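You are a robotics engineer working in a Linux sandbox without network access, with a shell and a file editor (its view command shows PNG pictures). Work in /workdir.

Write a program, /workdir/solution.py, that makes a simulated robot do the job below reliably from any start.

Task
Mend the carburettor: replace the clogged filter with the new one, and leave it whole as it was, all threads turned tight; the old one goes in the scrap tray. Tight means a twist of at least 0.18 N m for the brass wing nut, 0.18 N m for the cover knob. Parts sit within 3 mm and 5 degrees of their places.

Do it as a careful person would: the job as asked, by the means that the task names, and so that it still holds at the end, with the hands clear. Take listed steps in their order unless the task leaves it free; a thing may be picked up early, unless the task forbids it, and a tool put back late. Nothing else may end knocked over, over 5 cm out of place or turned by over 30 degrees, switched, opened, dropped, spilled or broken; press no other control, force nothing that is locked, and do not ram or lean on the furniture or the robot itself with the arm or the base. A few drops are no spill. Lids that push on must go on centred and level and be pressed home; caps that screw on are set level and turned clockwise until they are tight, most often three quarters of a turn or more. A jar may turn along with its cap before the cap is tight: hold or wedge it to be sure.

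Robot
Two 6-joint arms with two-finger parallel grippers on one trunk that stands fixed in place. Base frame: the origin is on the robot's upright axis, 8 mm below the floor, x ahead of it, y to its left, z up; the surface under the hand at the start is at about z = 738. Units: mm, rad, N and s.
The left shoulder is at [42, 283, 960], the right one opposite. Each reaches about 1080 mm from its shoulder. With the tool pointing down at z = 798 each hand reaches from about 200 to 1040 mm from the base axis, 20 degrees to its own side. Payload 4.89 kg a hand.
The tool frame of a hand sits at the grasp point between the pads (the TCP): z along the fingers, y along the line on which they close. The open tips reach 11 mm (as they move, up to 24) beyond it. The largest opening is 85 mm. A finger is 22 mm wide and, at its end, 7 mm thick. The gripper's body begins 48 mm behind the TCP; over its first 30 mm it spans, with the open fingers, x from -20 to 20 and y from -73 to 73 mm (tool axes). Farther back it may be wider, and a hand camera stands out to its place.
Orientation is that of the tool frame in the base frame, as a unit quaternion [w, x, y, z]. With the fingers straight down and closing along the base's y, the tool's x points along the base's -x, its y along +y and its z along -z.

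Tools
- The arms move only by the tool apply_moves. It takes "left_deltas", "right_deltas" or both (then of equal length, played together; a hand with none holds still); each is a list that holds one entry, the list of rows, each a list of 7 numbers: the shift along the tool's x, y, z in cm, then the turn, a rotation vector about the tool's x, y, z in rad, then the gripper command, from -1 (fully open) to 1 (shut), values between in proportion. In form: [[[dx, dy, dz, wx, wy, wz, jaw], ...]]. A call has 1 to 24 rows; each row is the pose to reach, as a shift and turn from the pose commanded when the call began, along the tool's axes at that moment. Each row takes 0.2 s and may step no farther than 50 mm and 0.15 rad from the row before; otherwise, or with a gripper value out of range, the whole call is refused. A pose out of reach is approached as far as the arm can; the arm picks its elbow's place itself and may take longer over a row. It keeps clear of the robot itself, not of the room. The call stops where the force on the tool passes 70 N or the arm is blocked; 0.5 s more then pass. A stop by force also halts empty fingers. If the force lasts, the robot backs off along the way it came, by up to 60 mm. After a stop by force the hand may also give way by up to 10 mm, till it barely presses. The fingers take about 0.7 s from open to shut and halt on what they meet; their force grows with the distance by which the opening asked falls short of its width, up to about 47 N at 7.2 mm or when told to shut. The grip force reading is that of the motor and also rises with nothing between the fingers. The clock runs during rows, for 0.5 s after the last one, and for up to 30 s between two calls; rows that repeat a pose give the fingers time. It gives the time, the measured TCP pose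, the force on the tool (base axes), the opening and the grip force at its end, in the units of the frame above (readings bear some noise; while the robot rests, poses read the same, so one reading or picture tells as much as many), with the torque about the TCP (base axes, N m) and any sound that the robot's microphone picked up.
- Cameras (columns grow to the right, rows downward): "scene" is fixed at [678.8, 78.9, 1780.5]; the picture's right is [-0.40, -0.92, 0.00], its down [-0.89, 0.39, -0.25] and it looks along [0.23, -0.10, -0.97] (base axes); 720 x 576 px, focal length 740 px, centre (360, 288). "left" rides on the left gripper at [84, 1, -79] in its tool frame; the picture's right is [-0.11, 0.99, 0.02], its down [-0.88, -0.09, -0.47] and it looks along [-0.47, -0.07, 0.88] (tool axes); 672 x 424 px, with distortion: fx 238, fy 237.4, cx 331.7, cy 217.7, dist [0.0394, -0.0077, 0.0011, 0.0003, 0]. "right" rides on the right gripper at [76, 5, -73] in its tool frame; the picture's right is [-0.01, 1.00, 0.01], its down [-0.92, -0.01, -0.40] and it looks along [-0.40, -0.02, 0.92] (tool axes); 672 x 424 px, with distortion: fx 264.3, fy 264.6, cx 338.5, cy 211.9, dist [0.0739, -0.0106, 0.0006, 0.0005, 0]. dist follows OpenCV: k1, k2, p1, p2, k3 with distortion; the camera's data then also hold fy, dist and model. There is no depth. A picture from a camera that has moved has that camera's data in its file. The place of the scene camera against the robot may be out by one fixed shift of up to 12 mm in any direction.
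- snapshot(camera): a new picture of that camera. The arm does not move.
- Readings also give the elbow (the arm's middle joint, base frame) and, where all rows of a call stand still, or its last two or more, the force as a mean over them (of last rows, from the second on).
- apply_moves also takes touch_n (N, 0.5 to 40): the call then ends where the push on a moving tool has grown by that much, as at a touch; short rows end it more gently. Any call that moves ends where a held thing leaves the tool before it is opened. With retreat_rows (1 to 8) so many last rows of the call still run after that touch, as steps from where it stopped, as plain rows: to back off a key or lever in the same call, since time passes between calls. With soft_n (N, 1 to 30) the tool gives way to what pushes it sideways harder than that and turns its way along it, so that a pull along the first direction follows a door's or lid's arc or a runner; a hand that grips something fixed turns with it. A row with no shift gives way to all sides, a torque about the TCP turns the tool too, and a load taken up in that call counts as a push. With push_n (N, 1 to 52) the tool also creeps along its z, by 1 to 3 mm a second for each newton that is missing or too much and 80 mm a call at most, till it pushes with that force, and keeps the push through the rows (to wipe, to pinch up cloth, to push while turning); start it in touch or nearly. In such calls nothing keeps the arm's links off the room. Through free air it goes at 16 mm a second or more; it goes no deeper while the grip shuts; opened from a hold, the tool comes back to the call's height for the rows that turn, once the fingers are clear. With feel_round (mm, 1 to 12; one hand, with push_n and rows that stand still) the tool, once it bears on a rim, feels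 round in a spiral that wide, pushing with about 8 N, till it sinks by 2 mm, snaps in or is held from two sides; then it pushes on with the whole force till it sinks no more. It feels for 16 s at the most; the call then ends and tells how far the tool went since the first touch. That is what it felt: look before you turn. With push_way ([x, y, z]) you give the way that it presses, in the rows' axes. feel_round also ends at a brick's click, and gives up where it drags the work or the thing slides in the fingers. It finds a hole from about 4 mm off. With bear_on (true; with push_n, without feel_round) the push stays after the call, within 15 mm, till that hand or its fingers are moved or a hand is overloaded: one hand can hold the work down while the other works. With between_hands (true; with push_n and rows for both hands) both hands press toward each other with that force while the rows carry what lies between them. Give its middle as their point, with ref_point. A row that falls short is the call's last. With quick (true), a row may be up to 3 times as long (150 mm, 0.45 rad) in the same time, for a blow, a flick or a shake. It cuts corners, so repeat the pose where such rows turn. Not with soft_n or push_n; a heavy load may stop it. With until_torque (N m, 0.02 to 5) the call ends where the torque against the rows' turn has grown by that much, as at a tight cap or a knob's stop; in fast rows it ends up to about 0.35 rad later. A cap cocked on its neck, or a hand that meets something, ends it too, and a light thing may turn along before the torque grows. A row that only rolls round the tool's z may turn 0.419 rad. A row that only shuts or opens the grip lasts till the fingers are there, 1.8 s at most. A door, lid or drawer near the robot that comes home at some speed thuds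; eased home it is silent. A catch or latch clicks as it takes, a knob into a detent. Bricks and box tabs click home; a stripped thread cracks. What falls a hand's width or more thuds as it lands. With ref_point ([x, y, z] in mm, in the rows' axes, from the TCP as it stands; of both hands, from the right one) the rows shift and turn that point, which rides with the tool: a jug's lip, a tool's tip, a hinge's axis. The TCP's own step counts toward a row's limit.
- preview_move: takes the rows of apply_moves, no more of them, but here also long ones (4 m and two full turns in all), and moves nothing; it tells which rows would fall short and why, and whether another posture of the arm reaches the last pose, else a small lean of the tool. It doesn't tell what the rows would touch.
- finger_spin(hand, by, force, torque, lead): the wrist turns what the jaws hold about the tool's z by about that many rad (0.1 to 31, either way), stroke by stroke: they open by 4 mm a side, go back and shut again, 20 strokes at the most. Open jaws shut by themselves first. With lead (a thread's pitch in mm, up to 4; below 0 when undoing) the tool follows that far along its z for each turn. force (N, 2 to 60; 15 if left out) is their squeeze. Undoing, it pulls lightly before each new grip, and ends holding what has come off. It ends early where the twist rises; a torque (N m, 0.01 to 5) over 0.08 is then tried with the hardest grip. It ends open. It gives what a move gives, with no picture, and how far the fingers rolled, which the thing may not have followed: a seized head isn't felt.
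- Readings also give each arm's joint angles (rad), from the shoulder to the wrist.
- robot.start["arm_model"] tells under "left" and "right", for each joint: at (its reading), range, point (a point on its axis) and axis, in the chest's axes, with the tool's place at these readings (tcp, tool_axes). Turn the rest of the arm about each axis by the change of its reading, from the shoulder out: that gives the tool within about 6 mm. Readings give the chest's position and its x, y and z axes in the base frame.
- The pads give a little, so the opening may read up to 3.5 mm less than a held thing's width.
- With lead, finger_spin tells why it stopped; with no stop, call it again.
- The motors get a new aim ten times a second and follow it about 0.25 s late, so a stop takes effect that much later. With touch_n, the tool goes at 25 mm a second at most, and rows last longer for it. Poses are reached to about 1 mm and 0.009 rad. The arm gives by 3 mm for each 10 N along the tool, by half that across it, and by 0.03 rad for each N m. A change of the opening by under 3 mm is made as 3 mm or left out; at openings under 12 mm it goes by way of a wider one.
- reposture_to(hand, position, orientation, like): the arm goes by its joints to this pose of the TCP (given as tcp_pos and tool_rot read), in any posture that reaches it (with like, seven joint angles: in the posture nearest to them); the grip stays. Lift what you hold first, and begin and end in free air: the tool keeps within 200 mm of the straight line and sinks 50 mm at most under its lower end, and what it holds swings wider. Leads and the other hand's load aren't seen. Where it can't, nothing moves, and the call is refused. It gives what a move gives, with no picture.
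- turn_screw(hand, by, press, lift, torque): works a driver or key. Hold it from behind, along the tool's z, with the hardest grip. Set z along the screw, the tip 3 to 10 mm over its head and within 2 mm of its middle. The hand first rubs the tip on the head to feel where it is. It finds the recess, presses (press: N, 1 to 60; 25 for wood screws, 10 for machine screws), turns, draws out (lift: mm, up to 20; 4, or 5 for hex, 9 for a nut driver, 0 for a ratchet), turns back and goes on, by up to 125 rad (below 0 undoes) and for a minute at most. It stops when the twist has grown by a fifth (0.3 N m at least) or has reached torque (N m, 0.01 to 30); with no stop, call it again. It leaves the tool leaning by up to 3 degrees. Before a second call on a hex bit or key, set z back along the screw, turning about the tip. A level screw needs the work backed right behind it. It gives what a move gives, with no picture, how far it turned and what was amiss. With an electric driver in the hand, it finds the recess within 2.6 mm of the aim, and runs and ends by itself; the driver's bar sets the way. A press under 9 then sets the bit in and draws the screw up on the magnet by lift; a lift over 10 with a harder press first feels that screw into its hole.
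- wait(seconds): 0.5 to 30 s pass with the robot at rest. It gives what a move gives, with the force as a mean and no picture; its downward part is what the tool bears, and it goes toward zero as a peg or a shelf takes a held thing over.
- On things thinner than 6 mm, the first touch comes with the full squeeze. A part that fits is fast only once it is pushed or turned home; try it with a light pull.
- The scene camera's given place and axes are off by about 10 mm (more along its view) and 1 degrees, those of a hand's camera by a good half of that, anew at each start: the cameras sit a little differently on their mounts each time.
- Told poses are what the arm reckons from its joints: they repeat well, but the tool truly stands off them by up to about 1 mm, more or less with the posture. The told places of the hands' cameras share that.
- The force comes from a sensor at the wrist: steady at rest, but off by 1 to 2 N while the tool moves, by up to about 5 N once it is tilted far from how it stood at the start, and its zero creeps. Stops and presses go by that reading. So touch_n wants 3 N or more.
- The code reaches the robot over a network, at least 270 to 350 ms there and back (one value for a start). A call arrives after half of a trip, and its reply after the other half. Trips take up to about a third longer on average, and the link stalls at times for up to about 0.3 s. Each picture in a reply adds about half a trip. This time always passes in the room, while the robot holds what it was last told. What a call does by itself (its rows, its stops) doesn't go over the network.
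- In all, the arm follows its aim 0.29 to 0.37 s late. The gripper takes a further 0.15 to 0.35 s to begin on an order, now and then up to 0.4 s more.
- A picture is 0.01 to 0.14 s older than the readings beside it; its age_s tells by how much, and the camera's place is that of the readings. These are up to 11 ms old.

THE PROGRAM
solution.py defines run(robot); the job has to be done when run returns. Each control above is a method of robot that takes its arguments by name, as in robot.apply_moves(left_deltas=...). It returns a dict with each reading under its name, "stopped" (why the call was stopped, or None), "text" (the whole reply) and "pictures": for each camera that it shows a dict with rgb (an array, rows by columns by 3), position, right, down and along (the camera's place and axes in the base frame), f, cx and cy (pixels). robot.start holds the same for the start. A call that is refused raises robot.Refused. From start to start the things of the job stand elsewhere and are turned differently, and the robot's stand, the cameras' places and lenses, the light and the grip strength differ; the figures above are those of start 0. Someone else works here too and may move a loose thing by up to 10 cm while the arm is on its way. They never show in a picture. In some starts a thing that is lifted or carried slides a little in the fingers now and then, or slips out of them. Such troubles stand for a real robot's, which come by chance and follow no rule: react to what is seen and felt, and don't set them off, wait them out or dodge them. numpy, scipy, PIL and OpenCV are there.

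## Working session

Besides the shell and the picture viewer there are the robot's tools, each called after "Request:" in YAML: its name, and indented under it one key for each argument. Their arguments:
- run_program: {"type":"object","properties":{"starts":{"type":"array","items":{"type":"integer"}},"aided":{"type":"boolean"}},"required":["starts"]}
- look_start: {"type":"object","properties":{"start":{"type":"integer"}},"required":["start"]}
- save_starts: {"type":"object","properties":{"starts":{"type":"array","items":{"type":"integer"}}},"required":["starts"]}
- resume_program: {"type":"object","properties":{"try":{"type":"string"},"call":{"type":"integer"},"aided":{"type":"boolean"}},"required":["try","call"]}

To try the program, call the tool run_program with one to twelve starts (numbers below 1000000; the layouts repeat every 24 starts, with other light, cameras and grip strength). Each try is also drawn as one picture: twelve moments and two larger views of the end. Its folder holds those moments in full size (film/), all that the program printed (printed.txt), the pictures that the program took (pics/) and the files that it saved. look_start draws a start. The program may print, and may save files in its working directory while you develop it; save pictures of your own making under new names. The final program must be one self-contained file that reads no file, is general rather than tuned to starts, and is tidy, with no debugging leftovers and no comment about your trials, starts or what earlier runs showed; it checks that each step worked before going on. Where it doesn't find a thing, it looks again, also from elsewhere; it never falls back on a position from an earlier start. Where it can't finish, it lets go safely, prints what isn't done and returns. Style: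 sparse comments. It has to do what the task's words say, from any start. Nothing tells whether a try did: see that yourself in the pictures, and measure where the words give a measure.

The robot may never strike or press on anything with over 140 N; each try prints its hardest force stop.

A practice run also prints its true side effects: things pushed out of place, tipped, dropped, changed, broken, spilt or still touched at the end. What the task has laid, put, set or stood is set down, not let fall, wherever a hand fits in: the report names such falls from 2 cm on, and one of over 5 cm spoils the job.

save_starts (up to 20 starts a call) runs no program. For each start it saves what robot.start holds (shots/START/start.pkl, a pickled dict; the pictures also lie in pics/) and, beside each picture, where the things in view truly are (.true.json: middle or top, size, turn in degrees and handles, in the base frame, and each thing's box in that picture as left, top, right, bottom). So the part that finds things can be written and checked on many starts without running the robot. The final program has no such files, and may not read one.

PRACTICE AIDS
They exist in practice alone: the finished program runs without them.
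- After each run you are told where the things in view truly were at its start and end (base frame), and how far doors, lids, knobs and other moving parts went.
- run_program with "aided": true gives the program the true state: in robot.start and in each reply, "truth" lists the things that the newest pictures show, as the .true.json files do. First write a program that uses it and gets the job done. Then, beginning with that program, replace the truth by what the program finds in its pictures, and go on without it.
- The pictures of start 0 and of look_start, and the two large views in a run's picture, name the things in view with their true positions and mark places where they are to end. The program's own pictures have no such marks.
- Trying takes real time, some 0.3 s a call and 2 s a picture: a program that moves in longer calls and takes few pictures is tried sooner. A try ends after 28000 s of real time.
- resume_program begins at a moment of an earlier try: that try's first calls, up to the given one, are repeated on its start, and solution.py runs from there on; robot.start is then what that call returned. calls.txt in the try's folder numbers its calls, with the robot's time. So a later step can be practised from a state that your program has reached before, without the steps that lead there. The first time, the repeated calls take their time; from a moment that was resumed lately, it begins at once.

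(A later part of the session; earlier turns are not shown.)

View /workdir/runs/054_start381/film.png

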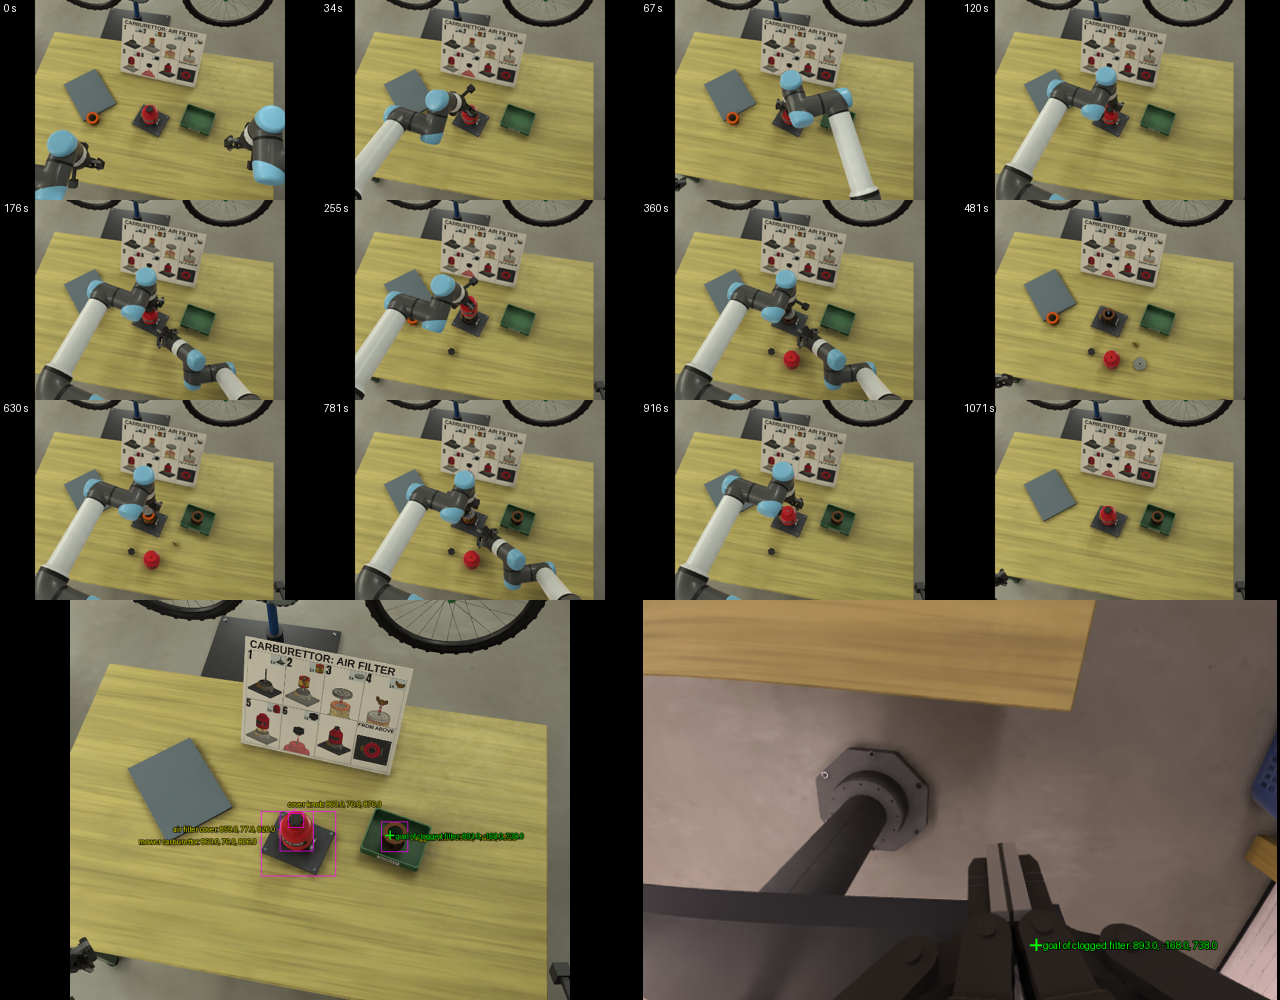

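Request:
run_program:
  starts: [361,363,365,367,369,371,373,375,376,378,380,383]

```text
start 361: the program ran to its end; ended at 1103 s after 548 calls; force stops 0; side effects: none; picture: runs/055_start361/film.png
truly, at the start (base frame, mm): mower carburettor middle [837.0, 161.0, 804.0], turned -61.0 degrees; new filter middle [755.0, 332.0, 761.0], turned -115.0 degrees; air filter cover middle [837.0, 161.0, 822.0], turned -61.0 degrees; cover knob middle [837.0, 161.0, 869.0], turned -61.0 degrees; scrap tray top [922.0, -103.0, 741.0], turned -71.0 degrees
truly, at the end (base frame, mm): mower carburettor middle [836.0, 160.0, 804.0], turned -61.0 degrees; air filter cover middle [836.0, 161.0, 822.0], turned -61.0 degrees; cover knob middle [836.0, 160.0, 869.0], turned 135.0 degrees; clogged filter middle [924.0, -103.0, 765.0], turned -69.0 degrees; scrap tray top [922.0, -103.0, 741.0], turned -71.0 degrees
The filter is changed, both threads are tight, and the old filter is in the scrap tray.

start 363: the program ran to its end; ended at 1072 s after 518 calls; force stops 0; side effects: none; picture: runs/055_start363/film.png
truly, at the start (base frame, mm): mower carburettor middle [781.0, -36.0, 808.0], turned -171.0 degrees; new filter middle [815.0, 154.0, 761.0], turned -98.0 degrees; air filter cover middle [781.0, -36.0, 828.0], turned -171.0 degrees; cover knob middle [781.0, -36.0, 880.0], turned 98.0 degrees; scrap tray top [967.0, -300.0, 739.0], turned -103.0 degrees; scrap tray middle [967.0, -300.0, 750.0], turned -103.0 degrees
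truly, at the end (base frame, mm): mower carburettor middle [781.0, -36.0, 808.0], turned -171.0 degrees; new filter middle [781.0, -37.0, 812.0], turned -108.0 degrees; filter end plate middle [781.0, -36.0, 842.0], turned -171.0 degrees; air filter cover middle [781.0, -36.0, 828.0], turned -172.0 degrees; brass wing nut middle [781.0, -36.0, 855.0], turned -165.0 degrees; cover knob middle [781.0, -36.0, 879.0], turned -70.0 degrees; clogged filter middle [969.0, -297.0, 765.0], turned 169.0 degrees; scrap tray top [967.0, -300.0, 739.0], turned -103.0 degrees
The filter is changed, both threads are tight, and the old filter is in the scrap tray.

start 365: the program ran to its end; ended at 1314 s after 641 calls; force stops 0; side effects: none; picture: runs/055_start365/film.png
truly, at the start (base frame, mm): mower carburettor middle [837.0, 135.0, 802.0], turned -93.0 degrees; new filter middle [844.0, 384.0, 761.0], turned -128.0 degrees; air filter cover middle [837.0, 135.0, 823.0], turned -93.0 degrees; cover knob middle [837.0, 135.0, 878.0], turned 78.0 degrees; scrap tray top [946.0, -122.0, 729.0], turned -127.0 degrees
truly, at the end (base frame, mm): mower carburettor middle [837.0, 135.0, 802.0], turned -94.0 degrees; air filter cover middle [838.0, 135.0, 823.0], turned -93.0 degrees; cover knob middle [837.0, 135.0, 876.0], turned 37.0 degrees; clogged filter middle [951.0, -120.0, 756.0], turned -110.0 degrees; scrap tray top [946.0, -122.0, 729.0], turned -127.0 degrees
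Trouble: the plate slipped out of the fingers
Trouble: the nut slipped out of the fingers
Trouble: the cover slipped out of the fingers
Trouble: the knob is not where it was
The filter is changed, both threads are tight, and the old filter is in the scrap tray.

start 367: the program ran to its end; ended at 993 s after 503 calls; force stops 0; side effects: none; picture: runs/055_start367/film.png
truly, at the start (base frame, mm): mower carburettor middle [832.0, 184.0, 798.0], turned -64.0 degrees; new filter middle [746.0, 349.0, 752.0], turned 46.0 degrees; air filter cover middle [832.0, 184.0, 818.0], turned -64.0 degrees; cover knob middle [832.0, 184.0, 869.0], turned -162.0 degrees; scrap tray top [887.0, -90.0, 730.0], turned -72.0 degrees
truly, at the end (base frame, mm): mower carburettor middle [835.0, 184.0, 798.0], turned -65.0 degrees; air filter cover middle [835.0, 184.0, 818.0], turned -65.0 degrees; cover knob middle [835.0, 184.0, 868.0], turned 177.0 degrees; clogged filter middle [891.0, -91.0, 756.0], turned -82.0 degrees; scrap tray top [887.0, -90.0, 730.0], turned -72.0 degrees
The filter is changed, both threads are tight, and the old filter is in the scrap tray.

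start 369: the program ran to its end; ended at 1084 s after 572 calls; force stops 0; side effects: none; picture: runs/055_start369/film.png
truly, at the start (base frame, mm): mower carburettor middle [808.0, 90.0, 792.0], turned -89.0 degrees; new filter middle [960.0, 319.0, 751.0], turned 173.0 degrees; air filter cover middle [808.0, 90.0, 812.0], turned -89.0 degrees; cover knob middle [808.0, 90.0, 861.0], turned -89.0 degrees; scrap tray top [923.0, -143.0, 727.0], turned -115.0 degrees; scrap tray middle [923.0, -143.0, 737.0], turned -115.0 degrees
truly, at the end (base frame, mm): mower carburettor middle [808.0, 91.0, 792.0], turned -88.0 degrees; air filter cover middle [809.0, 90.0, 812.0], turned -88.0 degrees; cover knob middle [808.0, 91.0, 861.0], turned -28.0 degrees; clogged filter middle [928.0, -141.0, 751.0], turned -107.0 degrees; scrap tray top [923.0, -143.0, 727.0], turned -115.0 degrees
Trouble: the old filter slipped out of the fingers
Trouble: the new filter is not where it was
The filter is changed, both threads are tight, and the old filter is in the scrap tray.

start 371: the program ran to its end; ended at 981 s after 482 calls; force stops 0; side effects: none; picture: runs/055_start371/film.png
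truly, at the start (base frame, mm): mower carburettor middle [837.0, 100.0, 795.0], turned -62.0 degrees; new filter middle [976.0, 335.0, 760.0], turned -63.0 degrees; air filter cover middle [837.0, 100.0, 814.0], turned -62.0 degrees; cover knob middle [837.0, 100.0, 861.0], turned -62.0 degrees; scrap tray top [892.0, -145.0, 732.0], turned -48.0 degrees; air cleaner board middle [908.0, 394.0, 732.0], turned -63.0 degrees
truly, at the end (base frame, mm): mower carburettor middle [838.0, 100.0, 795.0], turned -62.0 degrees; air filter cover middle [837.0, 100.0, 814.0], turned -62.0 degrees; cover knob middle [838.0, 100.0, 861.0], turned 71.0 degrees; clogged filter middle [893.0, -144.0, 756.0], turned -78.0 degrees; scrap tray top [892.0, -145.0, 732.0], turned -48.0 degrees
The filter is changed, both threads are tight, and the old filter is in the scrap tray.

start 373: the program ran to its end; ended at 1077 s after 533 calls; force stops 0; side effects: none; picture: runs/055_start373/film.png
truly, at the start (base frame, mm): mower carburettor middle [823.0, 157.0, 807.0], turned -128.0 degrees; new filter middle [788.0, 380.0, 769.0], turned 123.0 degrees; air filter cover middle [823.0, 157.0, 827.0], turned -128.0 degrees; cover knob middle [823.0, 157.0, 877.0], turned -128.0 degrees; scrap tray top [860.0, -85.0, 740.0], turned -114.0 degrees; air cleaner board middle [826.0, 453.0, 740.0], turned -92.0 degrees
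truly, at the end (base frame, mm): mower carburettor middle [822.0, 158.0, 807.0], turned -126.0 degrees; air filter cover middle [822.0, 158.0, 827.0], turned -127.0 degrees; cover knob middle [822.0, 158.0, 877.0], turned 34.0 degrees; clogged filter middle [861.0, -82.0, 765.0], turned -141.0 degrees; scrap tray top [860.0, -85.0, 740.0], turned -114.0 degrees
The filter is changed, both threads are tight, and the old filter is in the scrap tray.

start 375: the program ran to its end; ended at 1013 s after 512 calls; force stops 0; side effects: none; picture: runs/055_start375/film.png
truly, at the start (base frame, mm): mower carburettor middle [756.0, -43.0, 807.0], turned -88.0 degrees; new filter middle [848.0, 254.0, 769.0], turned 45.0 degrees; air filter cover middle [756.0, -43.0, 828.0], turned -88.0 degrees; cover knob middle [756.0, -43.0, 880.0], turned -88.0 degrees; scrap tray top [844.0, -298.0, 737.0], turned -62.0 degrees; scrap tray middle [844.0, -298.0, 747.0], turned -62.0 degrees; air cleaner board middle [867.0, 238.0, 738.0], turned -115.0 degrees
truly, at the end (base frame, mm): mower carburettor middle [757.0, -43.0, 807.0], turned -88.0 degrees; new filter middle [757.0, -43.0, 812.0], turned 23.0 degrees; filter end plate middle [757.0, -42.0, 842.0], turned -114.0 degrees; air filter cover middle [757.0, -42.0, 828.0], turned -88.0 degrees; brass wing nut middle [757.0, -43.0, 855.0], turned -97.0 degrees; cover knob middle [757.0, -43.0, 880.0], turned -63.0 degrees; clogged filter middle [846.0, -303.0, 764.0], turned -108.0 degrees; scrap tray top [844.0, -298.0, 737.0], turned -62.0 degrees
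The filter is changed, both threads are tight, and the old filter is in the scrap tray.

start 376: the program ran to its end; ended at 986 s after 505 calls; force stops 0; side effects: none; picture: runs/055_start376/film.png
truly, at the start (base frame, mm): mower carburettor middle [828.0, 96.0, 794.0], turned -79.0 degrees; new filter middle [954.0, 346.0, 758.0], turned 131.0 degrees; air filter cover middle [828.0, 96.0, 813.0], turned -79.0 degrees; cover knob middle [828.0, 96.0, 863.0], turned -84.0 degrees; scrap tray top [977.0, -141.0, 728.0], turned -74.0 degrees; air cleaner board middle [959.0, 399.0, 728.0], turned -67.0 degrees
truly, at the end (base frame, mm): mower carburettor middle [829.0, 96.0, 794.0], turned -79.0 degrees; air filter cover middle [829.0, 96.0, 813.0], turned -80.0 degrees; cover knob middle [829.0, 96.0, 862.0], turned -157.0 degrees; clogged filter middle [979.0, -141.0, 753.0], turned -96.0 degrees; scrap tray top [977.0, -141.0, 728.0], turned -74.0 degrees
The filter is changed, both threads are tight, and the old filter is in the scrap tray.

start 378: the program ran to its end; ended at 1128 s after 562 calls; force stops 0; side effects: none; picture: runs/055_start378/film.png
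truly, at the start (base frame, mm): mower carburettor middle [871.0, 108.0, 793.0], turned -70.0 degrees; new filter middle [984.0, 360.0, 758.0], turned 101.0 degrees; air filter cover middle [871.0, 108.0, 813.0], turned -70.0 degrees; cover knob middle [871.0, 108.0, 862.0], turned -150.0 degrees; scrap tray top [1031.0, -115.0, 727.0], turned -136.0 degrees; air cleaner board middle [968.0, 427.0, 728.0], turned -93.0 degrees
truly, at the end (base frame, mm): mower carburettor middle [872.0, 108.0, 793.0], turned -70.0 degrees; air filter cover middle [872.0, 109.0, 813.0], turned -69.0 degrees; cover knob middle [872.0, 108.0, 861.0], turned 163.0 degrees; clogged filter middle [998.0, -121.0, 752.0], turned -85.0 degrees; scrap tray top [1031.0, -115.0, 727.0], turned -136.0 degrees
Trouble: the nut slipped out of the fingers
The filter is changed, both threads are tight, and the old filter is in the scrap tray.

start 380: the program ran to its end; ended at 971 s after 483 calls; force stops 0; side effects: none; picture: runs/055_start380/film.png
truly, at the start (base frame, mm): mower carburettor middle [861.0, -9.0, 792.0], turned -110.0 degrees; new filter middle [879.0, 200.0, 755.0], turned -42.0 degrees; air filter cover middle [861.0, -9.0, 812.0], turned -110.0 degrees; cover knob middle [861.0, -9.0, 864.0], turned -132.0 degrees; scrap tray top [910.0, -268.0, 725.0], turned -127.0 degrees; scrap tray middle [910.0, -268.0, 734.0], turned -127.0 degrees; air cleaner board middle [941.0, 256.0, 725.0], turned -77.0 degrees
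truly, at the end (base frame, mm): mower carburettor middle [860.0, -11.0, 792.0], turned -113.0 degrees; new filter middle [861.0, -11.0, 797.0], turned -58.0 degrees; filter end plate middle [860.0, -11.0, 826.0], turned -113.0 degrees; air filter cover middle [860.0, -11.0, 812.0], turned -113.0 degrees; brass wing nut middle [860.0, -11.0, 838.0], turned 62.0 degrees; cover knob middle [860.0, -11.0, 862.0], turned 11.0 degrees; clogged filter middle [915.0, -273.0, 750.0], turned -127.0 degrees; scrap tray top [910.0, -268.0, 725.0], turned -127.0 degrees
The filter is changed, both threads are tight, and the old filter is in the scrap tray.

start 383: the program ran to its end; ended at 1009 s after 504 calls; force stops 0; side effects: none; picture: runs/055_start383/film.png
truly, at the start (base frame, mm): mower carburettor middle [870.0, 160.0, 787.0], turned -50.0 degrees; new filter middle [973.0, 351.0, 753.0], turned 128.0 degrees; air filter cover middle [870.0, 160.0, 805.0], turned -50.0 degrees; cover knob middle [870.0, 160.0, 853.0], turned 23.0 degrees; scrap tray top [1012.0, -96.0, 725.0], turned -83.0 degrees
truly, at the end (base frame, mm): mower carburettor middle [871.0, 159.0, 787.0], turned -50.0 degrees; air filter cover middle [871.0, 159.0, 805.0], turned -50.0 degrees; cover knob middle [871.0, 159.0, 851.0], turned 135.0 degrees; clogged filter middle [995.0, -104.0, 748.0], turned -68.0 degrees; scrap tray top [1012.0, -96.0, 725.0], turned -83.0 degrees
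The filter is changed, both threads are tight, and the old filter is in the scrap tray.
```

View /workdir/runs/055_start365/film.png

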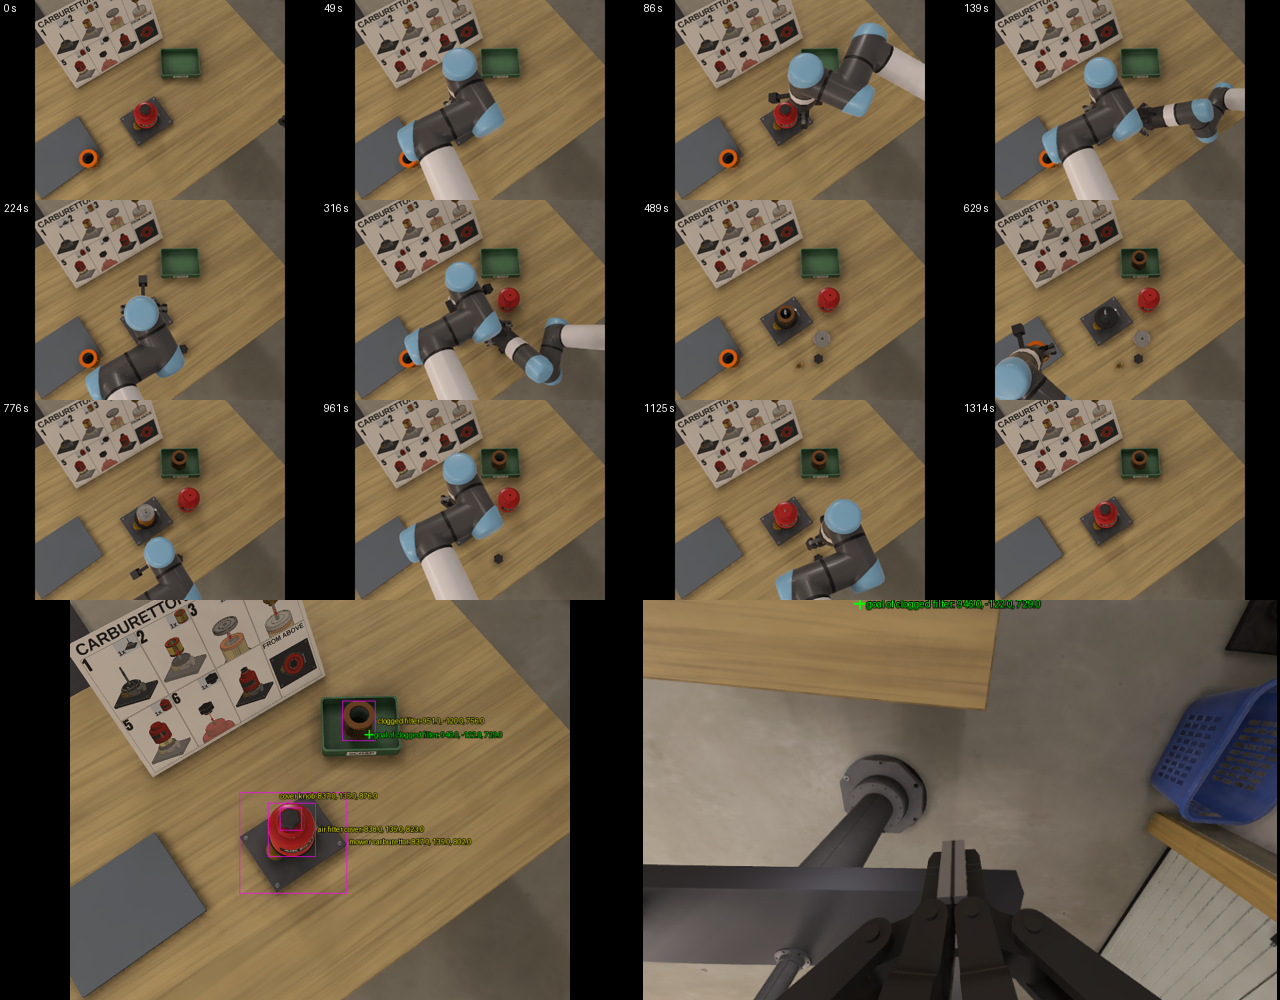

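```bash
cd /workdir && cmp solution.py runs/055_start365/solution.py && cmp solution.py runs/054_start360/solution.py && echo "final file = tried file"; grep -c "truth\|pickle\|open(" solution.py; cat runs/05[45]_*/printed.txt | sort | uniq -c; grep -l slipped runs/05[45]_*/printed.txt | wc -l
```

```text
final file = tried file
0
     24 The filter is changed, both threads are tight, and the old filter is in the scrap tray.
      1 Trouble: the cover slipped out of the fingers
      2 Trouble: the knob is not where it was
      1 Trouble: the new filter is not where it was
      3 Trouble: the nut slipped out of the fingers
      2 Trouble: the old filter slipped out of the fingers
      2 Trouble: the plate slipped out of the fingers
6
```

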